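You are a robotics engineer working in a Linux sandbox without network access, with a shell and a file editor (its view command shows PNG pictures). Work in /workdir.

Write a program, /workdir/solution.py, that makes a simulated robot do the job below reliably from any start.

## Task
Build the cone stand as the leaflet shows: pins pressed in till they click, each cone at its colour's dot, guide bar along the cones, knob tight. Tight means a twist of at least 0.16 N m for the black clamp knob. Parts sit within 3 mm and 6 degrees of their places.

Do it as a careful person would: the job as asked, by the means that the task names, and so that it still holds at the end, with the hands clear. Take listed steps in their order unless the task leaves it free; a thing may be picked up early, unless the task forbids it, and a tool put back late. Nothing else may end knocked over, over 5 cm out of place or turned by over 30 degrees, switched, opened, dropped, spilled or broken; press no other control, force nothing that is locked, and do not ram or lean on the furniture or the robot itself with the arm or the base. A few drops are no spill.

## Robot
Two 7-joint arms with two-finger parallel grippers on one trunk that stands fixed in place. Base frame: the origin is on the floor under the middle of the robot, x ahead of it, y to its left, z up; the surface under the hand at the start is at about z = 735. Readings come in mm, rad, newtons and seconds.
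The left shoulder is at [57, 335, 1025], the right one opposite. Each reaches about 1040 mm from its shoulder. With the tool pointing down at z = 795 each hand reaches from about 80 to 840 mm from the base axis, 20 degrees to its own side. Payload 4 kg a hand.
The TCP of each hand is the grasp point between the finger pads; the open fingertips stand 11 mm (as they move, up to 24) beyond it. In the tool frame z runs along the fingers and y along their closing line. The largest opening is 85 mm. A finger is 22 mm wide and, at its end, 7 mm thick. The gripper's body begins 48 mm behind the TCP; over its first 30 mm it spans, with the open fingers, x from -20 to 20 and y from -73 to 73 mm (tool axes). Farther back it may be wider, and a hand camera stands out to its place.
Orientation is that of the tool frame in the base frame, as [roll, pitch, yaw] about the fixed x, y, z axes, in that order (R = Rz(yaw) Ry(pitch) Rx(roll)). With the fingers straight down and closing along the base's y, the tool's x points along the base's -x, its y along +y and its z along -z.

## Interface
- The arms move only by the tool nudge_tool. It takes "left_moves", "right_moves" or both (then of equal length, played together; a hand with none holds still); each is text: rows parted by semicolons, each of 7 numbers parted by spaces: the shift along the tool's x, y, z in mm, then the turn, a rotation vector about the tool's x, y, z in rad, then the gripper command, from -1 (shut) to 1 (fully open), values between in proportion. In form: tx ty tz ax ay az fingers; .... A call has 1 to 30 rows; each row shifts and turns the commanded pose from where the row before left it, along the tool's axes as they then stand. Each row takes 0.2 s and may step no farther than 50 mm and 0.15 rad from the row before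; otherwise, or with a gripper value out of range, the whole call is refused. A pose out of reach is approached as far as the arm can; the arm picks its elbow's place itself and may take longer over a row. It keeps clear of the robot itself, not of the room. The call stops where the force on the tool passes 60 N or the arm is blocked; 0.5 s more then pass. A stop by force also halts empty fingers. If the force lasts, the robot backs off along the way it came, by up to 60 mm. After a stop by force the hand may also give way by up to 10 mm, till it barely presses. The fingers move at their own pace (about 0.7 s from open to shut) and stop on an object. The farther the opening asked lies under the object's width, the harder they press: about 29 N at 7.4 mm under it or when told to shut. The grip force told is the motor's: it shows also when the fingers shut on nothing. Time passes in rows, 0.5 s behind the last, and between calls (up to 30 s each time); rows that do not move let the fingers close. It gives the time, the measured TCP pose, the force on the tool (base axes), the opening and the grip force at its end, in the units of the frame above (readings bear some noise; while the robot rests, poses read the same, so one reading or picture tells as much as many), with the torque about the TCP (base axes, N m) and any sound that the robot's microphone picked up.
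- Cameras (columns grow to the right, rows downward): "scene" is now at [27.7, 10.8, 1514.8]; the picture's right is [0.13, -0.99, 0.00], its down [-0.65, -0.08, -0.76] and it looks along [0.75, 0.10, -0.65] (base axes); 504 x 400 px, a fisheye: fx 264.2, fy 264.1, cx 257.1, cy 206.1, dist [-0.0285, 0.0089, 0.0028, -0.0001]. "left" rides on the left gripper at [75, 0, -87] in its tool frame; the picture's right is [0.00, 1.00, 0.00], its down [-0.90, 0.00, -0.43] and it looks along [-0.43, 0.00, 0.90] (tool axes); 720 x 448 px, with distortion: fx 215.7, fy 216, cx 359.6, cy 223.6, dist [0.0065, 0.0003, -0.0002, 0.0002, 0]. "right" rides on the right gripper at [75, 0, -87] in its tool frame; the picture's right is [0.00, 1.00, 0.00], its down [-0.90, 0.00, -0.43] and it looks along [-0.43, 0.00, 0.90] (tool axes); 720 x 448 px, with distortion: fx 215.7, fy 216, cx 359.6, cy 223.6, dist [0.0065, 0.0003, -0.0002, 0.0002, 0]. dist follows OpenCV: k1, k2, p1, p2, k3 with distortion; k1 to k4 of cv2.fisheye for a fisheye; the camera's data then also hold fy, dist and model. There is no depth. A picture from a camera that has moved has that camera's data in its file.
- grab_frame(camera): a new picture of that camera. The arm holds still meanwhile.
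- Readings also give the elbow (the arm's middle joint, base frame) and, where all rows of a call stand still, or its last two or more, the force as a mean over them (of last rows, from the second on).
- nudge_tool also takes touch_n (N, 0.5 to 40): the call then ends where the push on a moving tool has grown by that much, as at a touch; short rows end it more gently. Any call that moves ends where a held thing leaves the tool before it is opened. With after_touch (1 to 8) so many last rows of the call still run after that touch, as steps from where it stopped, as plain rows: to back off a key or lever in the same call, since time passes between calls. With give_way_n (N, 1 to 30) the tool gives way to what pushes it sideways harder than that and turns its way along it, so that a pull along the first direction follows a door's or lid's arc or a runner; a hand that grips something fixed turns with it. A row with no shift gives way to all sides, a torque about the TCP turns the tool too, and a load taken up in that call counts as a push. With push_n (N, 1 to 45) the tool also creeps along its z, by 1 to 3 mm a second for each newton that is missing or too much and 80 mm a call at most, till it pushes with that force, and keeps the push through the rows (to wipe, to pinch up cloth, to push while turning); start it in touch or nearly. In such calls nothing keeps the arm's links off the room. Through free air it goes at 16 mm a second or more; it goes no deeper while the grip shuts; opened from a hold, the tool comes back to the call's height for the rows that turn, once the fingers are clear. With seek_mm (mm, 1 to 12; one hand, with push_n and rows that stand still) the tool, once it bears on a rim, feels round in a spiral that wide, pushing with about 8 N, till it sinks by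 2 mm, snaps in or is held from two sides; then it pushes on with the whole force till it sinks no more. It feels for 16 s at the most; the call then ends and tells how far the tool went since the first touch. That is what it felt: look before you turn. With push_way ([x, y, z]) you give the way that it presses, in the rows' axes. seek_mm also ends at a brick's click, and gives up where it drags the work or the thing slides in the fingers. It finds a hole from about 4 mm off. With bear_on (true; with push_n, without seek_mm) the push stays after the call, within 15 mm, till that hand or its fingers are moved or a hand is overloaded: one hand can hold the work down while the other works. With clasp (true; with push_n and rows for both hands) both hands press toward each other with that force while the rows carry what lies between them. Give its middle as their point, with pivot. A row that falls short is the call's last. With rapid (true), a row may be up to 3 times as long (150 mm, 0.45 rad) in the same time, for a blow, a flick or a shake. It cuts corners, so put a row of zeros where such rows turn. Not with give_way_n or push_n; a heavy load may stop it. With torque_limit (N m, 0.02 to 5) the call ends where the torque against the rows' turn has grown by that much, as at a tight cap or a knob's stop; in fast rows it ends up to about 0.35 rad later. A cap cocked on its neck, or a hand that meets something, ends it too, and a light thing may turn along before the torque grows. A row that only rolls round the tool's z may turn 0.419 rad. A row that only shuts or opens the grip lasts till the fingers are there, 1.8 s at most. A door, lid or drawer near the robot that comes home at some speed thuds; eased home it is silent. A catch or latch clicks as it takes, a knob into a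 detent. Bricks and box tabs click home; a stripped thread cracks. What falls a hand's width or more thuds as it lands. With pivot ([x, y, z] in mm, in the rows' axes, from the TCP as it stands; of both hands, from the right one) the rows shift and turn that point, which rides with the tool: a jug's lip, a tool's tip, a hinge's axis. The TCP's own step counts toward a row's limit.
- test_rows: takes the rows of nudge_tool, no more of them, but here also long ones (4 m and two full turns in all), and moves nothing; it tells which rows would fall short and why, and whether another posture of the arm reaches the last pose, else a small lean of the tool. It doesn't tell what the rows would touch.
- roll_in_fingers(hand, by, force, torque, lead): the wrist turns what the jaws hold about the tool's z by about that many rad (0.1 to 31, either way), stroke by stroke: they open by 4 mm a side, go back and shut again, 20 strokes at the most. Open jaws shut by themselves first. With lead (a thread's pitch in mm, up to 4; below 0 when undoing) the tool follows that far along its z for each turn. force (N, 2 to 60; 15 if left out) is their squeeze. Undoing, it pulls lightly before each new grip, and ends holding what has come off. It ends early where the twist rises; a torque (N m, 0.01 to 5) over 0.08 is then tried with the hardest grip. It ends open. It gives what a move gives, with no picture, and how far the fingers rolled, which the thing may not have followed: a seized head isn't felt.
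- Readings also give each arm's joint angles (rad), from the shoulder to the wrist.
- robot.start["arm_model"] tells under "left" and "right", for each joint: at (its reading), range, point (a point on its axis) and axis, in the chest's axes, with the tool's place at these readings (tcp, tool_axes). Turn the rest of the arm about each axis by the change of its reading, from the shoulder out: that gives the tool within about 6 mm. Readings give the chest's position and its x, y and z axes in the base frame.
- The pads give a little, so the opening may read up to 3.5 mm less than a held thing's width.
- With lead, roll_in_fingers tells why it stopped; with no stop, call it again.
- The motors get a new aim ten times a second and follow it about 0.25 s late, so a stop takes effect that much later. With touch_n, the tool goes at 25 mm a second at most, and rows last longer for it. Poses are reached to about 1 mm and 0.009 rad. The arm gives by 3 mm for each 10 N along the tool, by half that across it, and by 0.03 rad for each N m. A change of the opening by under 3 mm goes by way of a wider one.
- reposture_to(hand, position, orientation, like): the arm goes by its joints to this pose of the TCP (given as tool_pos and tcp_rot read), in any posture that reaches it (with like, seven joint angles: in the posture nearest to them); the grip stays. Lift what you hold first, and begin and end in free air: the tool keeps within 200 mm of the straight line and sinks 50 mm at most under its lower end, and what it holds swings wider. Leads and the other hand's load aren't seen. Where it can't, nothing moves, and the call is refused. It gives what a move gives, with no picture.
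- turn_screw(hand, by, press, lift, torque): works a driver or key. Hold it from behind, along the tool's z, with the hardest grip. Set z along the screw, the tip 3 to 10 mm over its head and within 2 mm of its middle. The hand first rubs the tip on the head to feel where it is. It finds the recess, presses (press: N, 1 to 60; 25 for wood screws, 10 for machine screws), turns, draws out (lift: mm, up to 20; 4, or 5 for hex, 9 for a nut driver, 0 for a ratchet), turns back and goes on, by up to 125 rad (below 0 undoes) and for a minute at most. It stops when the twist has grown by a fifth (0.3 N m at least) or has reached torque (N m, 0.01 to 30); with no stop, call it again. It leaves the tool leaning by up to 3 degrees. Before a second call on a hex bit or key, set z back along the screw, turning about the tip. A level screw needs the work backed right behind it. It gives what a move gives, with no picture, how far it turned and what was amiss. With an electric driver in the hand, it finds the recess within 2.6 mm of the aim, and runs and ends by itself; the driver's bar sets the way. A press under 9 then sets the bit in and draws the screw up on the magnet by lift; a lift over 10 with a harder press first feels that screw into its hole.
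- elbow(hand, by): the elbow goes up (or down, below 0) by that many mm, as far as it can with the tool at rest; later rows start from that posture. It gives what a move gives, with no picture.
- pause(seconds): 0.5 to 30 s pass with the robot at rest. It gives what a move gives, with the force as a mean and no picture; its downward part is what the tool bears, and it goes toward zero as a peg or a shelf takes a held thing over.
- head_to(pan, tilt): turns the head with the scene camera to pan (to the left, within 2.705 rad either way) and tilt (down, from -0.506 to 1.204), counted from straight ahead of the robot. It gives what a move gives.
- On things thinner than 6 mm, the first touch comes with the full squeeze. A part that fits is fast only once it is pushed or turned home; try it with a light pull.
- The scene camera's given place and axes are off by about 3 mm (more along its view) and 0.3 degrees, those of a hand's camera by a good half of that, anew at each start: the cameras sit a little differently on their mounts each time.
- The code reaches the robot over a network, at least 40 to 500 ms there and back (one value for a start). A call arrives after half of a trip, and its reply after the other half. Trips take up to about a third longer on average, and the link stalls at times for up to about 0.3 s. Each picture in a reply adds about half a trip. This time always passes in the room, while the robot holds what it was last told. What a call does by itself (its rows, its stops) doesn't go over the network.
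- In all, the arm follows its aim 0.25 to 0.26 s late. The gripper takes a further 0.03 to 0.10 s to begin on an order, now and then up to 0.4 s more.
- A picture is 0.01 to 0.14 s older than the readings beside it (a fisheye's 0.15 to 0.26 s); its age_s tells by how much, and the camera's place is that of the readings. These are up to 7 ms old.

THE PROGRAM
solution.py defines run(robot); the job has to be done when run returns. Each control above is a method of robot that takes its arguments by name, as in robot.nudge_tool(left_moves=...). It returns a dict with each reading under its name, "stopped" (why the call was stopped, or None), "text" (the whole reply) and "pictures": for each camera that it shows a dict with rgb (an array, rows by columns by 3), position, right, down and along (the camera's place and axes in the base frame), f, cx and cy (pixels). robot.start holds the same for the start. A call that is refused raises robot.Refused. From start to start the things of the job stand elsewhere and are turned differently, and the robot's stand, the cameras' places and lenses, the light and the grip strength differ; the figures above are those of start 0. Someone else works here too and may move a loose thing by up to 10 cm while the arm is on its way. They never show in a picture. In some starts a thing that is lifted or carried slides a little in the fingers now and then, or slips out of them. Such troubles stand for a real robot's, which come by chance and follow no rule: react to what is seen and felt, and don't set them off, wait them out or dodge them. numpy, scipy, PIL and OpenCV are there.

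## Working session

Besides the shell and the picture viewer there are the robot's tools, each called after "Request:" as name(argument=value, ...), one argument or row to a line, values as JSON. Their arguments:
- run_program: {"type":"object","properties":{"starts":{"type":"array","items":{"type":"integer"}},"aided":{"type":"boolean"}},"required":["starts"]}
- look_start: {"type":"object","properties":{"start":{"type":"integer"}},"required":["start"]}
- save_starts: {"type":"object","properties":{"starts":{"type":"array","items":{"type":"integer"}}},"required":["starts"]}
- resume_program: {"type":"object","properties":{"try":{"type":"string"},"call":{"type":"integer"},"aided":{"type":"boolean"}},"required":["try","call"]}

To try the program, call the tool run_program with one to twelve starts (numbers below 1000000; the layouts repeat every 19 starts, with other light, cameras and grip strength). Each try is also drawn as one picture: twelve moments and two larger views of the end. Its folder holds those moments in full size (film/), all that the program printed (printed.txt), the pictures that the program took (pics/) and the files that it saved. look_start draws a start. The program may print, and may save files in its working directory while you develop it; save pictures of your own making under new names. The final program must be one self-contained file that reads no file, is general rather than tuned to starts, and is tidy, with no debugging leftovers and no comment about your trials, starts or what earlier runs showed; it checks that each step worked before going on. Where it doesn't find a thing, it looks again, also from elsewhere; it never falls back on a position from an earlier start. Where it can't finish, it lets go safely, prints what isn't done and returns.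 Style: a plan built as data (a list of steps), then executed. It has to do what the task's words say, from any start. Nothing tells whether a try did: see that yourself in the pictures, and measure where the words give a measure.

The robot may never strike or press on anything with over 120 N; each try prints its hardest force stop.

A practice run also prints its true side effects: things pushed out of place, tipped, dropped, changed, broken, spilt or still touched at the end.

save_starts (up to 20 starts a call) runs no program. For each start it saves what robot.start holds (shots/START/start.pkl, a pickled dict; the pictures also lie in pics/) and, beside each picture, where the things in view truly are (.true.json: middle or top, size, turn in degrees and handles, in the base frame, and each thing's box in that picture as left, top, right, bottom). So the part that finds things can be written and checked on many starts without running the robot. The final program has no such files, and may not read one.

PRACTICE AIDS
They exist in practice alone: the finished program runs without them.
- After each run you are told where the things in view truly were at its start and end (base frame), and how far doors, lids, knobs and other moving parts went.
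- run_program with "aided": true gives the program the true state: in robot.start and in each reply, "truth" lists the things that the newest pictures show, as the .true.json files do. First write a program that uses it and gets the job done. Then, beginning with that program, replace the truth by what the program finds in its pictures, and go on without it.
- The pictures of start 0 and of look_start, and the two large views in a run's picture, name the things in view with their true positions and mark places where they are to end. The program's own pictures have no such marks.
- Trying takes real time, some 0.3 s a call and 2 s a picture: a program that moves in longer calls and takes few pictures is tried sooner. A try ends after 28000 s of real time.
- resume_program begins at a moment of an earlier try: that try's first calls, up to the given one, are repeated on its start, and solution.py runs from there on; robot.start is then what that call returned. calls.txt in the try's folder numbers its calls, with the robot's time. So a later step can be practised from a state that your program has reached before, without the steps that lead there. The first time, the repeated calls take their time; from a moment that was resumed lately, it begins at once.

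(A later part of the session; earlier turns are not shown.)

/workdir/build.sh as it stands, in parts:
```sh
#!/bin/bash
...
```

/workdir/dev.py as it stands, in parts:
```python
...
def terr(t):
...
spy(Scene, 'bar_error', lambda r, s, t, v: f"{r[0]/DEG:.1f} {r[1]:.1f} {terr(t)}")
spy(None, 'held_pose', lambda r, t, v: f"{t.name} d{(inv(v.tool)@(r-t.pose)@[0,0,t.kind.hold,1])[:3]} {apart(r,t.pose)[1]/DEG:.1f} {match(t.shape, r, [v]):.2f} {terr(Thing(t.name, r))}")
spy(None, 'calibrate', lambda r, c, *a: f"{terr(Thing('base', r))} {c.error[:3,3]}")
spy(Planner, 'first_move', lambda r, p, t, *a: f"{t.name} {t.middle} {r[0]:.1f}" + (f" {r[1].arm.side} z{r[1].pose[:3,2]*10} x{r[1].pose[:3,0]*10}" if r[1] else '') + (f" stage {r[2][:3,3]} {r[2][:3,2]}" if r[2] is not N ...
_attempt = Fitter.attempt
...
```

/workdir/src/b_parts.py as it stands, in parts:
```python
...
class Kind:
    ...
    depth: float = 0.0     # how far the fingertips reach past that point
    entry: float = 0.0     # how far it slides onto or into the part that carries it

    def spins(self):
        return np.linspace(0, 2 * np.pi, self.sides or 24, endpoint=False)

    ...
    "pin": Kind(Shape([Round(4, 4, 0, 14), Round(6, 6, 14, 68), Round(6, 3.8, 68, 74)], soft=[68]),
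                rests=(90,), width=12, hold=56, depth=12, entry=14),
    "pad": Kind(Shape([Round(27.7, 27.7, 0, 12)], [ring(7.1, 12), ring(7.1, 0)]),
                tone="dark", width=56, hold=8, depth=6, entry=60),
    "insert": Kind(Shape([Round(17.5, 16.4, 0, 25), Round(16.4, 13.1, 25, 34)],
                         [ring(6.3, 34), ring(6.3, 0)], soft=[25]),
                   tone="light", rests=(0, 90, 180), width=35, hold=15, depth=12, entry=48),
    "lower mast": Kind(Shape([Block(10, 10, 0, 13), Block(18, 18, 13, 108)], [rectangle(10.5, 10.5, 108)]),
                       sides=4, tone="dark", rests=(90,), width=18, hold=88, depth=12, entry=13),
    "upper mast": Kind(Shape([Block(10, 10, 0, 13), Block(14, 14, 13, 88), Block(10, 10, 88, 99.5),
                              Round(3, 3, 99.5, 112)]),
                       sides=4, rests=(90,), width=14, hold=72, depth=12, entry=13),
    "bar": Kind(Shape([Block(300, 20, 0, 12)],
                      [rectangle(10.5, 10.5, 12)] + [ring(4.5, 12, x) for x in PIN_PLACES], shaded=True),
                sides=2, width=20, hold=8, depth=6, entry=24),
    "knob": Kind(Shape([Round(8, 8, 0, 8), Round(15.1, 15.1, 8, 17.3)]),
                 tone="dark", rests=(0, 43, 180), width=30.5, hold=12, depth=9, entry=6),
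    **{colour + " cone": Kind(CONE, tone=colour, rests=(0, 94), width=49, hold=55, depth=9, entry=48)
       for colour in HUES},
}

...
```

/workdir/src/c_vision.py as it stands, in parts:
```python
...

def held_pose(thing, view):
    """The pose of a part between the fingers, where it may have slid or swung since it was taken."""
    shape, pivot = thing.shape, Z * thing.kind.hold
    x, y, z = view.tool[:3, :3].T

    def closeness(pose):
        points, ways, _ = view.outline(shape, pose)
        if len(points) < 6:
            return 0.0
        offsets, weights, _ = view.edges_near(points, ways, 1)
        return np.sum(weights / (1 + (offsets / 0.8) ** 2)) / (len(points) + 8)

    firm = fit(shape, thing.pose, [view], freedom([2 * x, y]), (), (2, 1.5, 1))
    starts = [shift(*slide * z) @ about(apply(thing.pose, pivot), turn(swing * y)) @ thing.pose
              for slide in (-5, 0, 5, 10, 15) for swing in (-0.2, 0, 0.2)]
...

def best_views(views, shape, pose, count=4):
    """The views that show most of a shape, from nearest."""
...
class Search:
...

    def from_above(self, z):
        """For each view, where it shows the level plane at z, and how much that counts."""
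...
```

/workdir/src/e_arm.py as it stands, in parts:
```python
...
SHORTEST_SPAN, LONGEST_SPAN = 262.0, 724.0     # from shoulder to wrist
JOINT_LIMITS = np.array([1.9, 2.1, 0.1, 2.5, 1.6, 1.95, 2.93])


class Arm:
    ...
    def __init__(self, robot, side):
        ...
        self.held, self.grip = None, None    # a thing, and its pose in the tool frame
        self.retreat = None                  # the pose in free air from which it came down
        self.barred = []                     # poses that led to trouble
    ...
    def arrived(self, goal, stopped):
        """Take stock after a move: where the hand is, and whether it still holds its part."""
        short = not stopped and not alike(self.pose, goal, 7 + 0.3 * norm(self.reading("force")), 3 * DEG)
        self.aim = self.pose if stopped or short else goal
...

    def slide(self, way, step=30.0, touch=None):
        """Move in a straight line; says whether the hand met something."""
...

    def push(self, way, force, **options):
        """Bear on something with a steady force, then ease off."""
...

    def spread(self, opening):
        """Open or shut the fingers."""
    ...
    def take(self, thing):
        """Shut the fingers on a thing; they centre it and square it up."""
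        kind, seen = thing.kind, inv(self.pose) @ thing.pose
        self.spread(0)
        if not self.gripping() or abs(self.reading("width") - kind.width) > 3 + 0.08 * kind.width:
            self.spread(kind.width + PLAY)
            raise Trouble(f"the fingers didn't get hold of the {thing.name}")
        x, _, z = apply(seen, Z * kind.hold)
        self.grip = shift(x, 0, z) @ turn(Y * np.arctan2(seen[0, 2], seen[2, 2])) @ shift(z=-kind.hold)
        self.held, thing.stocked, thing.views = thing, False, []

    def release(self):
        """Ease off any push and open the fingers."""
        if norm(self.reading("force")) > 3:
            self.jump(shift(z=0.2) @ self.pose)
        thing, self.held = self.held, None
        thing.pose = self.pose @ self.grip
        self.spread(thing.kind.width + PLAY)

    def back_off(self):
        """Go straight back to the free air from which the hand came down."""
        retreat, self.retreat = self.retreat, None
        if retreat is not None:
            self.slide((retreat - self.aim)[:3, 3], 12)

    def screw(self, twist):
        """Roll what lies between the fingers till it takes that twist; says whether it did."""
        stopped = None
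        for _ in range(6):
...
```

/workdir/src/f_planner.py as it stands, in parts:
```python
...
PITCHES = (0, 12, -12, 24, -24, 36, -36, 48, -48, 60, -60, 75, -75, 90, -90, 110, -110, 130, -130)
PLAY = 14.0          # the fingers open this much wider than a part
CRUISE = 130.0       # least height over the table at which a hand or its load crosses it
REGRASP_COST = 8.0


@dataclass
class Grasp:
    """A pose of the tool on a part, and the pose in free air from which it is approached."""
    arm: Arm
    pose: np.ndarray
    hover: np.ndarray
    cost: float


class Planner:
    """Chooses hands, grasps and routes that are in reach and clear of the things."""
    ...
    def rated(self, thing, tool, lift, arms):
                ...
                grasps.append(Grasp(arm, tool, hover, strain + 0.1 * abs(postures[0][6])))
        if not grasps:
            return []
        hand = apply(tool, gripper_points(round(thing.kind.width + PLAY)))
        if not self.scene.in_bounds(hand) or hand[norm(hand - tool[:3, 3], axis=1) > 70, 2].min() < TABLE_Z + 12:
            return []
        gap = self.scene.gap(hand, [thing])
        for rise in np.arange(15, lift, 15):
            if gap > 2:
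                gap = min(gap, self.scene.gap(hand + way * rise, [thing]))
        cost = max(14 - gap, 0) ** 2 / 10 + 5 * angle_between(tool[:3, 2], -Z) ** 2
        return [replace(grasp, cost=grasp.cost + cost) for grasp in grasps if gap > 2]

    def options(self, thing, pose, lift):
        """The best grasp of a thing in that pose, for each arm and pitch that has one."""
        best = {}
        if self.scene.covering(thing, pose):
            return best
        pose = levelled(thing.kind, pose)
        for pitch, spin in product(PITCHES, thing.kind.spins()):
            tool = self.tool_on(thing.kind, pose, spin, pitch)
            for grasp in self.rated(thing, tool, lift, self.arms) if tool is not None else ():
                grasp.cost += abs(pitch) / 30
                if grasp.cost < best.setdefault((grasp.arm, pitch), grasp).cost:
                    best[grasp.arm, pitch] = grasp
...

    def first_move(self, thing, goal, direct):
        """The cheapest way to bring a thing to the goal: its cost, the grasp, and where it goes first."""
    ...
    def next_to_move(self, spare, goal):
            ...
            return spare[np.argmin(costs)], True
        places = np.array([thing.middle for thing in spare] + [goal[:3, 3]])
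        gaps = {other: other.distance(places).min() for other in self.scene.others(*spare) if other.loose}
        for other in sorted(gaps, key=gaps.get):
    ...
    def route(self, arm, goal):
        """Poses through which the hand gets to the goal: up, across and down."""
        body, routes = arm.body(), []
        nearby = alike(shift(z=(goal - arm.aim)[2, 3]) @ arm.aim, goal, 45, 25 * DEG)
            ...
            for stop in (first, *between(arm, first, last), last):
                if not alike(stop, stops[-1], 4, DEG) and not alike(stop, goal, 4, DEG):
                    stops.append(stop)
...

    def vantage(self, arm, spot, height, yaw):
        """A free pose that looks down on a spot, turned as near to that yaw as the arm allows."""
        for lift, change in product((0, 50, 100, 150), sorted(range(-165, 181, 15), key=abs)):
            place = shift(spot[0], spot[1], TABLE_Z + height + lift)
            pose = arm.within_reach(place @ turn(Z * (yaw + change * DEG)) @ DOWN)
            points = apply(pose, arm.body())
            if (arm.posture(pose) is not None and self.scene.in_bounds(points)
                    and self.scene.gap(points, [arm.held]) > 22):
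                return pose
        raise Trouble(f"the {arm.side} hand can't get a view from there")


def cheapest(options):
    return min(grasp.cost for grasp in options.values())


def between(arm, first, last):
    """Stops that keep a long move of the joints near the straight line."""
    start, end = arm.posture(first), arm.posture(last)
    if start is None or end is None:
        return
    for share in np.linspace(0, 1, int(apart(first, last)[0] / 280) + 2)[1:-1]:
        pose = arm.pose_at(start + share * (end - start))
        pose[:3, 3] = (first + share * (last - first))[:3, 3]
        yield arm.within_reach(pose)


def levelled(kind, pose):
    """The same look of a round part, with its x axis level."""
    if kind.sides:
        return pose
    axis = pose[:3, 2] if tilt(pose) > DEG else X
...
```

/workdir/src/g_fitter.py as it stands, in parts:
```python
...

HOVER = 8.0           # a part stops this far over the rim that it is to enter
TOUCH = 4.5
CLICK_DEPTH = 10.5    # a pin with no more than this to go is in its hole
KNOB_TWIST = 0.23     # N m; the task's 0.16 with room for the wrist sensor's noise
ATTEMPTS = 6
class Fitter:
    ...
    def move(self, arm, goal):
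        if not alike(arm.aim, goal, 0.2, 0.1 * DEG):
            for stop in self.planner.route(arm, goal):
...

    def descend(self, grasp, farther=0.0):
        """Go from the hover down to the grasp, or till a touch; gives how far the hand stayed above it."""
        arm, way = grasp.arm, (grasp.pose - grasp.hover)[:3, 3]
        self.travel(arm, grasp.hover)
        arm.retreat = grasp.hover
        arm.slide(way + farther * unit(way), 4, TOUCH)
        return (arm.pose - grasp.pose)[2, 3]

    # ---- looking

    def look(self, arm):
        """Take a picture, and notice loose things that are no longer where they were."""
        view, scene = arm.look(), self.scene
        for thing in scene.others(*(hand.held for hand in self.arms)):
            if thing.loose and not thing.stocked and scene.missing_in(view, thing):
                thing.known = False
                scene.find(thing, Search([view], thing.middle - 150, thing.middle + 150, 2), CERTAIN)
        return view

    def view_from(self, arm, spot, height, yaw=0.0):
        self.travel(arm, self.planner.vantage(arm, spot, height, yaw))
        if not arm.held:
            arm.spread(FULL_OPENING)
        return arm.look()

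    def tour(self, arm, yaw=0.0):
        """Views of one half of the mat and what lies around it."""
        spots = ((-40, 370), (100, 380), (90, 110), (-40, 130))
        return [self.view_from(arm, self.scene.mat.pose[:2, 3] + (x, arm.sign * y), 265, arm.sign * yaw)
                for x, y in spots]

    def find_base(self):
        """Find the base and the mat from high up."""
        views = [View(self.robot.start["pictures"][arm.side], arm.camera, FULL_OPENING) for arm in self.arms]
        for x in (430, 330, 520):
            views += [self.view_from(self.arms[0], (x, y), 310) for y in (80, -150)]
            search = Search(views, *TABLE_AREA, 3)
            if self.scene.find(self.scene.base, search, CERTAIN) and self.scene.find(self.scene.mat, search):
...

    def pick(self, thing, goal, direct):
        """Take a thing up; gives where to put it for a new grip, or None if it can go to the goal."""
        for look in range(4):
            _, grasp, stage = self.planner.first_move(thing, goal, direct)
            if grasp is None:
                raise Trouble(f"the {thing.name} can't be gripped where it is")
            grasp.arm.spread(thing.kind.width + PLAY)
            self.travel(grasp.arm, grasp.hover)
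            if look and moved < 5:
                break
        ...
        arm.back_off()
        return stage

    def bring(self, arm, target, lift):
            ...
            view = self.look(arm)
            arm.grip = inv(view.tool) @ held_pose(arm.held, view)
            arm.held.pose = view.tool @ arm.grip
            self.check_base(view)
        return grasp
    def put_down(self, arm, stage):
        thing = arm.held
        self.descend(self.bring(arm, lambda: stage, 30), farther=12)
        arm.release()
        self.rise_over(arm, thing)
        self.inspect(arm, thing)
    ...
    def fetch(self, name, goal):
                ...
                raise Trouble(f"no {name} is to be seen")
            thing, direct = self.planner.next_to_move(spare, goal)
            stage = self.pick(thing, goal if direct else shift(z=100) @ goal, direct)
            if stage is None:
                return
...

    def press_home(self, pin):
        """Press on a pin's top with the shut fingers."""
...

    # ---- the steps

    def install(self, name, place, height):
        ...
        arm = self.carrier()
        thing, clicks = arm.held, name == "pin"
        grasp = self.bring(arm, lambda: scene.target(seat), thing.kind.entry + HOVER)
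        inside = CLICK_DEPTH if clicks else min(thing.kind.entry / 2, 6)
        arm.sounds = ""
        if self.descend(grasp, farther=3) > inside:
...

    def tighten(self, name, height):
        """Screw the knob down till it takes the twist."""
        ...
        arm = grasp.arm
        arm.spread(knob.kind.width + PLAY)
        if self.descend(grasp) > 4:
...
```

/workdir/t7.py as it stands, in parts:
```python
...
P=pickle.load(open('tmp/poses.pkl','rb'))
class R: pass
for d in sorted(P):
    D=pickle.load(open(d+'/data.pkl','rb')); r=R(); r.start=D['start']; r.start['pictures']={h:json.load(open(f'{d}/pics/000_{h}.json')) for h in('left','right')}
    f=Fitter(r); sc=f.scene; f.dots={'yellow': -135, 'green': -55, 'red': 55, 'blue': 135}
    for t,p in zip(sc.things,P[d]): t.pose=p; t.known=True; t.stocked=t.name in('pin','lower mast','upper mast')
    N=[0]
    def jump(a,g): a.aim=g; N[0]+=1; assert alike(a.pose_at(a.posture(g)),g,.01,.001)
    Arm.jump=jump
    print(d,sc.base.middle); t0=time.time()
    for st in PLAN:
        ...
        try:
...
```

```bash
cd /workdir
cat > e1.py <<'E'
from ed import *
between('c_','def held_pose','def best_views','''def held_pose(thing, view):
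    """The pose of a part between the fingers: as before, unless it has plainly slid or swung."""
    shape, pivot = thing.shape, Z * thing.kind.hold
    x, y, z = view.tool[:3, :3].T
    slid = [shift(*way * unit(y * y[2] - Z)) @ thing.pose for way in np.arange(-6, 22, 1.5)]
    swung = [fit(shape, about(apply(pose, pivot), turn(swing * y)) @ pose, [view],
                 freedom([4 * x, y, 4 * z], [0.1 * y]), (), (4, 3, 2, 1, 1), pivot)
             for pose in slid[::4] for swing in (-0.5, -0.25, 0, 0.25, 0.5)]
    scores = [(match(shape, pose, [view]) - handicap, pose)
              for handicap, poses in ((0, [thing.pose]), (0.12, slid), (0.28, swung)) for pose in poses]
    return max(scores, key=itemgetter(0))[1]


''')
sub('b_','''    entry: float = 0.0     # how far it slides onto or into the part that carries it
''','''    entry: float = 0.0     # how far it slides onto or into the part that carries it
    caught: float = 0.0    # with no more than this to go, it is surely on or in that part
    catch: float = 1.3     # from how far aside it still finds its way there
''')
sub('b_','hold=56, depth=12, entry=14)','hold=54, depth=12, entry=14, caught=10.5)')
sub('b_','depth=6, entry=60)','depth=6, entry=60, caught=30, catch=3)')
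sub('b_','''tone="light", rests=(0, 90, 180), width=35, hold=15, depth=12, entry=48)''','''tone="light", rests=(0, 90, 180), width=35, hold=15, depth=12, entry=48, caught=24, catch=3)''')
sub('b_','hold=88, depth=12, entry=13)','hold=88, depth=12, entry=13, caught=6)')
sub('b_','hold=72, depth=12, entry=13)','hold=72, depth=12, entry=13, caught=6)')
sub('b_','depth=6, entry=24)','depth=6, entry=24, caught=6)')
sub('b_','depth=9, entry=6)','depth=9, entry=6, caught=3)')
sub('b_','''Kind(CONE, tone=colour, rests=(0, 94), width=49, hold=55, depth=9, entry=48)
''','''Kind(CONE, tone=colour, rests=(0, 94), width=49, hold=55, depth=9,
                              entry=48, caught=20, catch=3)
''')
between('e_','    def slide(self','    def jump','''    def slide(self, *ways, step=4.0, touch=TOUCH):
        """Move along straight lines, till the push grows by `touch`; says whether it did."""
        rows = []
        for way in ways:
            count = int(np.clip(np.ceil(norm(way) / step), 1, 26))
            rows += [[*(way @ self.aim[:3, :3] / count), 0, 0, 0]] * count
        stopped = self.rows(rows, touch_n=touch)
        self.arrived(shift(*sum(ways)) @ self.aim, stopped)
        return bool(stopped)

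''')
between('e_','    def push(self','    def spread','')
sub('e_','7 + 0.3 * norm(','7 + norm(')
sub('e_','''JOINT_LIMITS = np.array([1.9, 2.1, 0.1, 2.5, 1.6, 1.95, 2.93])
''','''JOINT_LIMITS = np.array([1.9, 2.1, 0.1, 2.5, 1.6, 1.95, 2.93])
TOUCH, STUCK = 4.5, 8.0                        # forces that end a move down and a move up
''')
sub('e_','''        self.retreat = None                  # the pose''','''        self.doubt = 0.0                     # how far that thing seems to have slid
        self.retreat = None                  # the pose''')
sub('e_','''        self.held, thing.stocked, thing.views = thing, False, []
''','''        self.held, self.doubt, thing.stocked, thing.views = thing, 0.0, False, []

    def check_grip(self, view):
        """See how the held part lies in the fingers."""
        pose = held_pose(self.held, view)
        self.doubt += apart(pose, self.held.pose)[0]
        self.held.pose, self.grip = pose, inv(view.tool) @ pose

    def ease_off(self):
        if norm(self.reading("force")) > 3:
            self.jump(shift(z=0.2) @ self.pose)
''')
between('e_','    def release','    def screw','''    def release(self):
        self.ease_off()
        thing, self.held = self.held, None
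        thing.pose = self.pose @ self.grip
        self.spread(thing.kind.width + PLAY)

    def back_off(self):
        """Go straight back to the free air from which the hand came down; a part that is stuck stays."""
        if self.retreat is not None and self.slide((self.retreat - self.aim)[:3, 3], step=5, touch=STUCK):
            if self.held:
                self.release()
            self.slide((self.retreat - self.aim)[:3, 3], step=5, touch=2 * STUCK)
            self.retreat = None
            raise Trouble(f"something held the {self.side} hand back")
        self.retreat = None

''')
between('g_','HOVER = 8.0','KNOB_TWIST','''HOVER = 20.0          # a part stops this far over the rim that it is to enter
PECKS = sorted(product(range(-3, 4), range(-1, 2)), key=norm)[:15]    # along and across the fingers
PRESS = 22.0          # on a pin, to make it click
''')
between('g_','    def descend','    # ---- looking','''    def descend(self, grasp, farther=0.0):
        """Go from the hover down to the grasp, or till a touch; gives how far the hand stayed above it."""
        arm, way = grasp.arm, (grasp.pose - grasp.hover)[:3, 3]
        self.travel(arm, grasp.hover)
        arm.retreat = grasp.hover
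        arm.slide(way + farther * unit(way))
        return (arm.pose - grasp.pose)[2, 3]

    def lower(self, grasp, peck):
        """Lower the held part, making up for the arm's error over the rim; gives how high it stayed."""
        arm, kind = grasp.arm, grasp.arm.held.kind
        across = unit(grasp.pose[:3, 1] * (1, 1, 0))
        goal = (grasp.pose @ arm.grip)[:3, 3] + kind.catch * (peck[0] * np.cross(Z, across) + peck[1] * across)
        arm.back_off()
        arm.retreat = grasp.hover
        for height in (kind.entry + 3, -3 - arm.doubt):
            x, y, z = goal - (arm.pose @ arm.grip)[:3, 3]
            if arm.slide(np.array([x, y, 0]), Z * (z + height)):
                break
        return (arm.pose @ arm.grip)[2, 3] - goal[2]

    def feel_in(self, grasp):
        """Lower the held part to its seat. If it meets a rim, lift it and try beside that spot."""
        arm, kind, heights = grasp.arm, grasp.arm.held.kind, {}

        def inside(height):
            return min(height + arm.doubt, height + kind.entry - max(heights.values())) < kind.caught

        self.travel(arm, grasp.hover)
        for peck in PECKS:
            heights[peck] = self.lower(grasp, peck)
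            best = min(heights, key=heights.get)
            if inside(heights[peck]) or inside(heights[best]) and inside(self.lower(grasp, best)):
                return
        raise Trouble(f"the {arm.held.name} didn't go in")

''')
sub('g_','''        for look in range(4):
            _, grasp, stage = self.planner.first_move(thing, goal, direct)''','''        moved = np.inf
        for _ in range(4):
            _, grasp, stage = self.planner.first_move(thing, goal, direct)''')
sub('g_','if look and moved < 5:','if moved < 5:')
sub('g_','''            arm.grip = inv(view.tool) @ held_pose(arm.held, view)
            arm.held.pose = view.tool @ arm.grip
''','''            arm.check_grip(view)
''')
between('g_','    def press_home','    # ---- the steps','')
between('g_','''        thing, clicks = arm.held''','    def tighten','''        thing, arm.sounds = arm.held, ""
        self.feel_in(self.bring(arm, lambda: scene.target(seat), thing.kind.entry + HOVER))
        if name == "pin":
            arm.slide(-30 * Z, step=2, touch=PRESS)
            arm.ease_off()
            if not arm.heard_click():
                raise Trouble("the pin didn't click")
        arm.release()
        if name == "pin":
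            thing.pose, thing.seat = scene.target(seat), seat
            arm.back_off()
        else:
            self.rise_over(arm, thing)
            self.check_seated(arm, thing, seat)

''')
E
python e1.py; sed -i 's/entry+8/entry+HOVER/g' t7.py; sed -i 's/for d in sorted(P):/for d in [d for d in sorted(P) if not sys.argv[1:] or d[-2:] in sys.argv[1:]]:/' t7.py
sed -i "s/except Trouble as e: print('  TROUBLE',st.title,e);/except Trouble as e: print('  TROUBLE',st.title,e); import dill_ if False else 0/" /dev/null
python - <<'E'
s=open('/workdir/t7.py').read()
s=s.replace("class R: pass","""class R: pass
_route=Planner.route
def route(p,arm,goal):
    try: return _route(p,arm,goal)
    except Trouble:
        print('   from',arm.aim[:3,3],arm.aim[:3,2],arm.posture(arm.aim),'to',goal[:3,3],goal[:3,2],arm.posture(goal),arm.held and arm.held.name)
        _s=Planner.slack
        def slack(p,arm,stops): r=_s(p,arm,stops); print('     ',round(r,1),[(s[:3,3].round().tolist(),arm.posture(s) is not None) for s in stops[1:-1]]); return r
        Planner.slack=slack
        try: _route(p,arm,goal)
        finally: Planner.slack=_s
Planner.route=route""")
open('/workdir/t7.py','w').write(s)
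s=open('/workdir/dev.py').read()
s=s.replace("""{match(t.shape, r, [v]):.2f} {terr(Thing(t.name, r))}")""","""{match(t.shape, t.pose, [v]):.2f}>{match(t.shape, r, [v]):.2f} {terr(Thing(t.name, r))}")
spy(Fitter, 'lower', lambda r, f, g, p: f"{p} h{r:.1f} miss {((g.arm.pose-g.pose)@g.arm.grip)[:2,3]}")""")
open('/workdir/dev.py','w').write(s)
E
./build.sh; (timeout 400 python t7.py 26 27 > tmp/a.txt 2>&1 &  timeout 400 python t7.py 31 35 > tmp/b.txt 2>&1; wait); cut -c1-200 tmp/a.txt tmp/b.txt | awk '!/^      /{k=0} /^      /{k++} k<4'
```

```text
1678 solution.py
runs/009_start26 [539.9  39.8 751. ]
   insert at +55 mm insert [286.6  23.1 756.2] 16 left 0.4 0.4 0.0 tilts 16 0 
   insert at -55 mm insert [ 287.2 -270.1  756.2] 17 left 0.5 0.5 0.0 tilts 17 0 
   red cone at its dot red cone [ 599.6 -472.6  759.4] 94 right 24.1 3.2 0.2 tilts 4 6 stage [ 456.9 -388.   768.8] [ 0.   1.  -0.1]
   from [ 278.3  509.9 1035. ] [-0.  0. -1.] [-0.7 -0.   0.   1.9 -0.   1.2  0.7] to [ 456.9 -323.   833.2] [-0.  -0.8 -0.5] [ 0.8  1.   0.   1.4  1.4 -0.7 -0.8] None
      -inf [([323.0, 302.0, 997.0], True), ([368.0, 93.0, 959.0], True), ([412.0, -115.0, 922.0], True), ([457.0, -323.0, 884.0], True)]
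      -inf [([323.0, 302.0, 1003.0], True), ([368.0, 93.0, 972.0], True), ([412.0, -115.0, 940.0], True), ([457.0, -323.0, 909.0], True)]
      -inf [([323.0, 302.0, 1010.0], True), ([368.0, 93.0, 984.0], True), ([412.0, -115.0, 959.0], True), ([457.0, -323.0, 934.0], True)]
  TROUBLE red cone at its dot the left hand has no free way
  jumps 155 80
runs/009_start27 [539.8  39.8 751. ]
   pad at +135 mm pad [ 410.8 -402.   747.6] 14 right 0.3 0.3 0.0 tilts 14 0 
   pad at -135 mm pad [656.1 399.7 747.4] 13 left 0.3 0.3 0.0 tilts 13 0 
   from [732.8 338.  830.2] [-0.  -0.3 -1. ] [-0.1  1.2  0.   0.6 -0.3  1.5  0.1] to [527.8 -95.9 896. ] [ 1.   0.1 -0. ] [ 1.2  1.2  0.   1.7 -1.3 -1.5  0.3] blue cone
      -inf [([733.0, 338.0, 900.0], True), ([630.0, 121.0, 910.0], True), ([528.0, -96.0, 920.0], True)]
      -inf [([732.0, 338.0, 925.0], True), ([630.0, 121.0, 935.0], True), ([528.0, -96.0, 945.0], True)]
      -inf [([724.0, 337.0, 950.0], True), ([626.0, 121.0, 960.0], True), ([528.0, -96.0, 970.0], True)]
  TROUBLE blue cone at its dot the left hand has no free way
  jumps 170 76
runs/009_start31 [590.4 -60.1 751. ]
   pad at -55 mm red cone [ 517.5 -564.5  768.5] 79 right 23.4 2.7 0.6 tilts 4 19 stage [440.7 272.9 768.8] [-0.7 -0.7 -0.1]
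   insert at -135 mm insert [569.2 390.9 755.9] 15 left 0.3 0.3 0.0 tilts 15 0 
   from [ 268.8 -531.  1035. ] [-0.  0. -1.] [-0.7 -0.   0.   1.9 -0.   1.2  0.7] to [394.8 226.9 833.2] [ 0.6  0.6 -0.5] [ 1.2  0.9  0.   2.  -0.5 -0.8  0.2] None
      -inf [([311.0, -278.0, 985.0], True), ([353.0, -26.0, 934.0], True), ([395.0, 227.0, 884.0], True)]
      -inf [([311.0, -278.0, 993.0], True), ([353.0, -26.0, 951.0], True), ([395.0, 227.0, 909.0], True)]
      -inf [([311.0, -278.0, 1001.0], True), ([353.0, -26.0, 968.0], True), ([395.0, 227.0, 934.0], True)]
  TROUBLE red cone at its dot the right hand has no free way
  jumps 167 76
runs/009_start35 [589.9 -59.7 751. ]
   red cone at its dot red cone [ 599.1 -571.9  759.4] 94 right 23.9 3.2 0.1 tilts 4 6 stage [384.8 287.  768.8] [ 0.  -1.  -0.1]
   from [385.7 231.3 844.8] [-0.1  0.1 -1. ] [ 1.   1.   0.   0.9 -0.1  1.2  0.6] to [384.8 222.  833.2] [-0.   0.8 -0.5] [ 0.7  0.9  0.   1.9  1.1 -0.8 -0.4] None
      -inf [([386.0, 231.0, 887.0], True), ([385.0, 222.0, 884.0], True)]
      -inf [([386.0, 231.0, 912.0], True), ([385.0, 222.0, 909.0], True)]
      -inf [([386.0, 231.0, 937.0], True), ([385.0, 222.0, 934.0], True)]
  TROUBLE red cone at its dot the right hand has no free way
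  TROUBLE guide bar onto the mast no bar can be reached
  jumps 157 79sed: couldn't edit /dev/null: not a regular file
```

```bash
cd /workdir && cat > e1.py <<'E'
from ed import *
between('f_','def between(arm','def levelled','''def between(arm, first, last):
    """Poses that part a long move of the joints into short ones."""
    start, end = arm.posture(first), arm.posture(last)
    if start is None or end is None:
        return []
    count = int(abs(end - start)[:6].max() / 0.8) + 2
    return [arm.pose_at(joints) for joints in np.linspace(start, end, count)[1:-1]]


def raised(arm, pose, height):
    """The pose, lifted till the hand and its load are at least that high over the table."""
    return arm.within_reach(shift(z=max(TABLE_Z + height - apply(pose, arm.body())[:, 2].min(), 0)) @ pose)


''')
between('f_','        body, routes = arm.body(), []','                if not alike(stop, stops[-1]','''        routes = []
        nearby = alike(shift(z=(goal - arm.aim)[2, 3]) @ arm.aim, goal, 45, 25 * DEG)
        for height in [0] * nearby + list(CRUISE + np.arange(0, 180, 25)):
            first, last = raised(arm, arm.aim, height), raised(arm, goal, height)
            stops = [arm.aim]
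            for stop in (first, *(raised(arm, pose, height) for pose in between(arm, first, last)), last):
''')
sub('f_','''        places = np.array([thing.middle for thing in spare] + [goal[:3, 3]])
''','''        places = np.vstack([apply(pose, spare[0].shape.points) for pose in [goal] + [t.pose for t in spare]])
''')
sub('g_','if not alike(arm.aim, goal, 0.2, 0.1 * DEG):','if not alike(arm.aim, goal, 0.6, 0.3 * DEG):')
sub('g_','''        arm.slide(way + farther * unit(way))
''','''        arm.slide((grasp.pose - arm.aim)[:3, 3] + farther * unit(way))
''')
sub('g_','''        return [self.view_from(arm, self.scene.mat.pose[:2, 3] + (x, arm.sign * y), 265, arm.sign * yaw)
''','''        return [self.view_from(arm, self.scene.mat.pose[:2, 3] + (x, arm.sign * y), 265, arm.sign * yaw)
''')
between('f_','    def vantage','def cheapest','''    def vantage(self, arm, spot, height, yaw):
        """A free pose that looks down on a spot, turned near to that yaw without a long roll of the wrist."""
        roll = arm.reading("joint angles")[6]
        for lift in (0, 50, 100, 150):
            choices = []
            for change in np.arange(-180, 180, 15) * DEG:
                pose = arm.within_reach(shift(*spot[:2], TABLE_Z + height + lift) @ turn(Z * (yaw + change)) @ DOWN)
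                joints, points = arm.posture(pose), apply(pose, arm.body())
                if joints is not None and self.scene.in_bounds(points) and self.scene.gap(points, [arm.held]) > 22:
                    choices.append((abs(change) + 0.7 * (abs(joints[6] - roll) > 4), pose))
            if choices:
                return min(choices, key=itemgetter(0))[1]
        raise Trouble(f"the {arm.side} hand can't get a view from there")


''')
E
python e1.py; ./build.sh; (timeout 400 python t7.py 26 27 > tmp/a.txt 2>&1 &  timeout 400 python t7.py 31 35 > tmp/b.txt 2>&1; wait); cut -c1-200 tmp/a.txt tmp/b.txt | awk '!/^      /{k=0} /^      /{k++} k<4'
```

```text
1682 solution.py
runs/009_start26 [539.9  39.8 751. ]
   insert at +55 mm insert [286.6  23.1 756.2] 16 left 0.4 0.4 0.0 tilts 16 0 
   insert at -55 mm insert [ 287.2 -270.1  756.2] 17 left 0.5 0.5 0.0 tilts 17 0 
   red cone at its dot red cone [ 599.6 -472.6  759.4] 94 right 24.1 3.2 0.2 tilts 4 6 stage [ 456.9 -388.   768.8] [ 0.   1.  -0.1]
   red cone at its dot red cone [ 456.9 -340.1  765.4] 94 left 9.7 6.4 2.1 tilts 58 36 
  jumps 160 78
runs/009_start27 [539.8  39.8 751. ]
   pad at +135 mm pad [ 410.8 -402.   747.6] 14 right 0.3 0.3 0.0 tilts 14 0 
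   pad at -135 mm pad [656.1 399.7 747.4] 13 left 0.3 0.3 0.0 tilts 13 0 
   blue cone at its dot blue cone [726.7 318.4 759.4] 94 left 20.9 5.2 12.4 tilts 16 90 
  jumps 165 77
runs/009_start31 [590.4 -60.1 751. ]
   pad at -55 mm red cone [ 517.5 -564.5  768.5] 79 right 23.4 2.7 0.6 tilts 4 19 stage [440.7 272.9 768.8] [-0.7 -0.7 -0.1]
   insert at -135 mm insert [569.2 390.9 755.9] 15 left 0.3 0.3 0.0 tilts 15 0 
   red cone at its dot red cone [406.9 239.  765.4] 94 right 9.6 6.3 2.1 tilts 58 36 
  jumps 170 76
runs/009_start35 [589.9 -59.7 751. ]
   red cone at its dot red cone [ 599.1 -571.9  759.4] 94 right 23.9 3.2 0.1 tilts 4 6 stage [384.8 287.  768.8] [ 0.  -1.  -0.1]
   from [384.8 222.  833.2] [-0.   0.8 -0.5] [ 0.7  0.9  0.   1.9  1.1 -0.8 -0.4] to [ 594.9 -119.6  905.7] [-0.4  0.4 -0.8] [ 0.1  1.1  0.   0.8 -0.5  1.7 -0.9] red cone
      -inf [([385.0, 222.0, 895.0], True), ([663.0, 92.0, 907.0], True), ([733.0, -84.0, 922.0], True), ([669.0, -139.0, 935.0], True), ([595.0, -120.0, 930.0], True)]
      -inf [([385.0, 222.0, 920.0], True), ([675.0, 93.0, 930.0], True), ([745.0, -87.0, 946.0], True), ([676.0, -140.0, 960.0], True), ([595.0, -120.0, 955.0], True)]
      -inf [([385.0, 222.0, 945.0], True), ([687.0, 94.0, 952.0], True), ([759.0, -91.0, 969.0], True), ([684.0, -140.0, 985.0], True), ([595.0, -120.0, 980.0], True)]
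  TROUBLE red cone at its dot the right hand has no free way
  TROUBLE guide bar onto the mast no bar can be reached
  jumps 152 80
```

```bash
cd /workdir && cat > e1.py <<'E'
from ed import *
between('f_','def between(arm','def levelled','''def lacking(arm, pose, height):
    """How far the hand or its load hangs below that height over the table."""
    return max(TABLE_Z + height - apply(pose, arm.body())[:, 2].min(), 0)


def between(arm, first, last, height):
    """Poses that part a long move of the joints into short ones, none below that height."""
    start, end = arm.posture(first), arm.posture(last)
    if start is not None and end is not None:
        for joints in np.linspace(start, end, int(abs(end - start)[:6].max() / 0.8) + 2)[1:-1]:
            while lacking(arm, arm.pose_at(joints), height):
                joints[1] -= 0.02
            yield arm.pose_at(joints)


''')
sub('f_','''            first, last = raised(arm, arm.aim, height), raised(arm, goal, height)
''','''            first, last = (arm.within_reach(shift(z=lacking(arm, pose, height)) @ pose) for pose in (arm.aim, goal))
''')
sub('f_','*(raised(arm, pose, height) for pose in between(arm, first, last))','*between(arm, first, last, height)')
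between('f_','    def first_move','    def from_above','''    def first_move(self, thing, goal):
        """The cheapest way to bring a thing to the goal or, with no goal, out of the way."""
        starts = self.options(thing, thing.pose, approach(thing))
        ends = {} if goal is None else self.options(thing, goal, thing.kind.entry + HOVER)
        moves = [link(starts, ends)]
        if goal is None:
            moves += [link(starts, self.options(thing, pose, 30), pose) for pose in self.stages(thing)]
        elif moves[0].cost > cheapest(starts) + cheapest(ends) + REGRASP_COST:
            stages = [(pose, self.options(thing, pose, 30)) for pose in self.stages(thing)]
            onward = [link(options, ends).cost for _, options in stages]
            for (pose, options), rest in zip(stages, onward):
                rest = min(rest, *(link(options, other).cost + REGRASP_COST + last
                                   for (_, other), last in zip(stages, onward)))
                moves.append(link(starts, options, pose))
                moves[-1].cost += REGRASP_COST + rest
        return min(moves, key=attrgetter("cost"))

    def next_to_move(self, spare, goal):
        """The handiest of the spare parts and the goal, or else a thing that is in their way and None."""
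        spare = sorted(spare, key=lambda thing: norm(thing.middle - goal[:3, 3]))
        costs = {}
        for thing in spare:
            costs[thing] = self.first_move(thing, goal).cost
            if costs[thing] < REGRASP_COST / 2:
                break
        if min(costs.values()) < np.inf:
            return min(costs, key=costs.get), goal
        places = np.vstack([apply(pose, spare[0].shape.points) for pose in [goal] + [t.pose for t in spare]])
        gaps = {other: other.distance(places).min() for other in self.scene.others() if other.loose}
        for other in sorted(gaps, key=lambda other: gaps[other] + 100 * (other in spare)):
            if gaps[other] < 100 and not other.stocked and self.first_move(other, None).grasp:
                return other, None
        raise Trouble(f"no {spare[0].name} can be reached")

''')
between('f_','def cheapest','def lacking','''def cheapest(options):
    return min((grasp.cost for grasp in options.values()), default=np.inf)


def link(starts, ends, stage=None):
    """The cheapest grip that suits both ends of a move."""
    moves = [Move(grasp.cost + ends[key].cost, grasp, stage) for key, grasp in starts.items() if key in ends]
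    return min(moves, key=attrgetter("cost"), default=Move(np.inf, None, None))


''')
sub('f_','''class Planner:''','''@dataclass
class Move:
    """How a part is taken up, and where it is put down for a new grip, if it needs one."""
    cost: float
    grasp: Grasp
    stage: np.ndarray


class Planner:''')
sub('f_','''REGRASP_COST = 8.0
''','''HOVER = 20.0         # a part stops this far over the rim that it is to enter
REGRASP_COST = 8.0
''')
sub('g_','''HOVER = 20.0          # a part stops this far over the rim that it is to enter
''','')
sub('g_','def pick(self, thing, goal, direct):','def pick(self, thing, goal):')
sub('g_','''            _, grasp, stage = self.planner.first_move(thing, goal, direct)
''','''            move = self.planner.first_move(thing, goal)
            grasp = move.grasp
''')
sub('g_','        return stage\n','        return move.stage\n')
sub('g_','''            thing, direct = self.planner.next_to_move(spare, goal)
            stage = self.pick(thing, goal if direct else shift(z=100) @ goal, direct)
''','''            stage = self.pick(*self.planner.next_to_move(spare, goal))
''')
s=open('t7.py').read()
s=s.replace("t,direct=f.planner","t,gl=f.planner").replace("c,g,stage=f.planner.first_move(t,goal if direct else shift(z=100)@goal,direct)","m=f.planner.first_move(t,gl); c,g,stage=m.cost,m.grasp,m.stage")
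open('t7.py','w').write(s)
s=open('dev.py').read()
i=s.index("spy(Planner, 'first_move'"); j=s.index('\n',i)
s=s[:i]+'''spy(Planner, 'first_move', lambda r, p, t, *a: f"{t.name} {t.middle} {r.cost:.1f}" + (f" {r.grasp.arm.side} z{r.grasp.pose[:3,2]*10} x{r.grasp.pose[:3,0]*10}" if r.grasp else '') + (f" stage {r.stage[:3,3]} {r.stage[:3,2]}" if r.stage is not None else ''))'''+s[j:]
s+='''
def mini(f, name, height): Fitter.install(f, name, 'red', height)
MINI = PLAN[:2] + [Step(n, mini, (n, h)) for n, h in (('pin', 6), ('pad', 20), ('insert', 32), ('red cone', 32))] + PLAN[-6:]
'''
open('dev.py','w').write(s)
E
python e1.py; ./build.sh; (timeout 400 python t7.py 27 > tmp/a.txt 2>&1 &  timeout 400 python t7.py 35 > tmp/b.txt 2>&1; wait); cut -c1-200 tmp/a.txt tmp/b.txt | awk '!/^      /{k=0} /^      /{k++} k<4'; ./build.sh dev 'PLAN=MINI; ATTEMPTS=3; DEV["limit"]=2000'
```

```text
1700 solution.py
runs/009_start27 [539.8  39.8 751. ]
   pad at +135 mm pad [ 410.8 -402.   747.6] 14 right 0.3 0.3 0.0 tilts 14 0 
   pad at -135 mm pad [656.1 399.7 747.4] 13 left 0.3 0.3 0.0 tilts 13 0 
   blue cone at its dot blue cone [726.7 318.4 759.4] 94 left 20.9 5.2 12.4 tilts 16 90 
  jumps 165 60
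runs/009_start35 [589.9 -59.7 751. ]
   red cone at its dot red cone [ 599.1 -571.9  759.4] 94 right 23.9 3.2 0.1 tilts 4 6 stage [384.8 287.  768.8] [ 0.  -1.  -0.1]
   red cone at its dot red cone [384.8 239.1 765.4] 94 right 9.6 6.3 2.1 tilts 58 36 
  TROUBLE guide bar onto the mast no bar can be reached
  jumps 159 61
1774 solution.py
```

```bash
cd /workdir && cat > a.py <<'E'
from rp import *
P=pickle.load(open('tmp/poses.pkl','rb'))
class R: pass
for d in sorted(P):
    D=pickle.load(open(d+'/data.pkl','rb')); r=R(); r.start=D['start']; r.start['pictures']={h:json.load(open(f'{d}/pics/000_{h}.json')) for h in('left','right')}
    f=Fitter(r); sc=f.scene
    for t,p in zip(sc.things,P[d]): t.pose=p; t.known=True; t.stocked=t.name in('pin','lower mast','upper mast')
    b=sc.named('bar')[0]; pts=apply(b.pose,b.shape.points)
    print(d,b.middle,round(heading(b.pose)/DEG),[(o.name,o.middle,round(o.distance(pts).min())) for o in sc.others(b) if o.distance(pts).min()<20],[o.name for o in sc.covering(b,b.pose)],cheapest(f.planner.options(b,b.pose,approach(b))),cheapest(f.planner.options(b,sc.base.pose@shift(z=190),44)))
E
python a.py
```

```text
runs/009_start20 [ 540.3 -109.6  747. ] 90 [('pad', array([ 483.4, -240.4,  747. ]), 19)] [] 0.08272356093879277 0.7336816170601215
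runs/009_start22 [440.4 -10.2 747. ] 90 [] [] 0.08374582080237114 0.08785913184071675
runs/009_start23 [ 540.3 -110.1  747. ] 90 [] [] 0.08277939965834427 0.12031004222386202
runs/009_start24 [340.2  39.9 747. ] 90 [] [] 0.06470299134600035 0.08105428694297877
runs/009_start26 [440.  40. 747.] 90 [] [] 0.07958172468074368 0.09102157743413884
runs/009_start27 [431.3 -37.8 747. ] 92 [] [] 0.07478206045265594 0.09101404382294911
runs/009_start31 [490.3 -60.1 747. ] 90 [] [] 0.08317470456060239 0.10940568729621908
runs/009_start35 [513.1 -76.5 747. ] 88 [('base', array([589.9, -59.7, 751. ]), 13)] [] inf 0.10941902325762785
```

```bash
cd /workdir && cat > e1.py <<'E'
from ed import *
sub('f_','''    hover: np.ndarray
    cost: float
''','''    hover: np.ndarray
    cost: float
    opening: float = FULL_OPENING
''')
sub('f_','''PLAY = 14.0          # the fingers open this much wider than a part
''','''PLAY, TIGHT_PLAY = 14.0, 5.0    # the fingers open this much wider than a part
''')
between('f_','''        if not grasps:
            return []
        hand =''','    def options','''        if not grasps:
            return []
        opening = thing.kind.width + PLAY
        cost = self.crowding(thing, tool, way * lift, opening)
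        if cost > 8:
            tight = thing.kind.width + TIGHT_PLAY
            cost, opening = min((cost, opening), (self.crowding(thing, tool, way * lift, tight) + 6, tight))
        cost += 5 * angle_between(tool[:3, 2], -Z) ** 2
        return [replace(grasp, cost=grasp.cost + cost, opening=opening) for grasp in grasps if cost < np.inf]

    def crowding(self, thing, tool, way, opening):
        """A cost for how near the hand comes to other things as it rises that way; endless if it hits one."""
        hand = apply(tool, gripper_points(round(opening)))
        if not self.scene.in_bounds(hand) or hand[norm(hand - tool[:3, 3], axis=1) > 70, 2].min() < TABLE_Z + 12:
            return np.inf
        gap = 14.0
        for rise in np.arange(0, norm(way), 15):
            gap = min(gap, self.scene.gap(hand + unit(way) * rise, [thing]))
            if gap < 0.5:
                return np.inf
        return (14 - gap) ** 2 / 10

''')
sub('e_','''    def release(self):
''','''    def release(self, opening):
''')
sub('e_','''        self.spread(thing.kind.width + PLAY)

    def back_off''','''        self.spread(opening)

    def back_off''')
sub('e_','                self.release()','                self.release(self.held.kind.width + PLAY)')
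sub('e_','''        kind, seen = thing.kind, inv(self.pose) @ thing.pose
''','''        kind, opening, seen = thing.kind, self.opening, inv(self.pose) @ thing.pose
''')
sub('e_','''            self.spread(kind.width + PLAY)
''','''            self.spread(opening)
''')
sub('g_','grasp.arm.spread(thing.kind.width + PLAY)','grasp.arm.spread(grasp.opening)')
sub('g_','''        self.descend(self.bring(arm, lambda: stage, 30), farther=12)
        arm.release()
''','''        grasp = self.bring(arm, lambda: stage, 30)
        self.descend(grasp, farther=12)
        arm.release(grasp.opening)
''')
sub('g_','''        self.feel_in(self.bring(arm, lambda: scene.target(seat), thing.kind.entry + HOVER))
''','''        grasp = self.bring(arm, lambda: scene.target(seat), thing.kind.entry + HOVER)
        self.feel_in(grasp)
''')
sub('g_','        arm.release()\n','        arm.release(grasp.opening)\n')
sub('g_','arm.spread(knob.kind.width + PLAY)','arm.spread(grasp.opening)')
E
python e1.py; python a.py | tail -1;  ./build.sh dev 'PLAN=MINI; ATTEMPTS=3; DEV["limit"]=2000'
```

```text
runs/009_start35 [513.1 -76.5 747. ] 88 [('base', array([589.9, -59.7, 751. ]), 13)] [] 18.567251912887485 0.10941902325762785
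1787 solution.py
```

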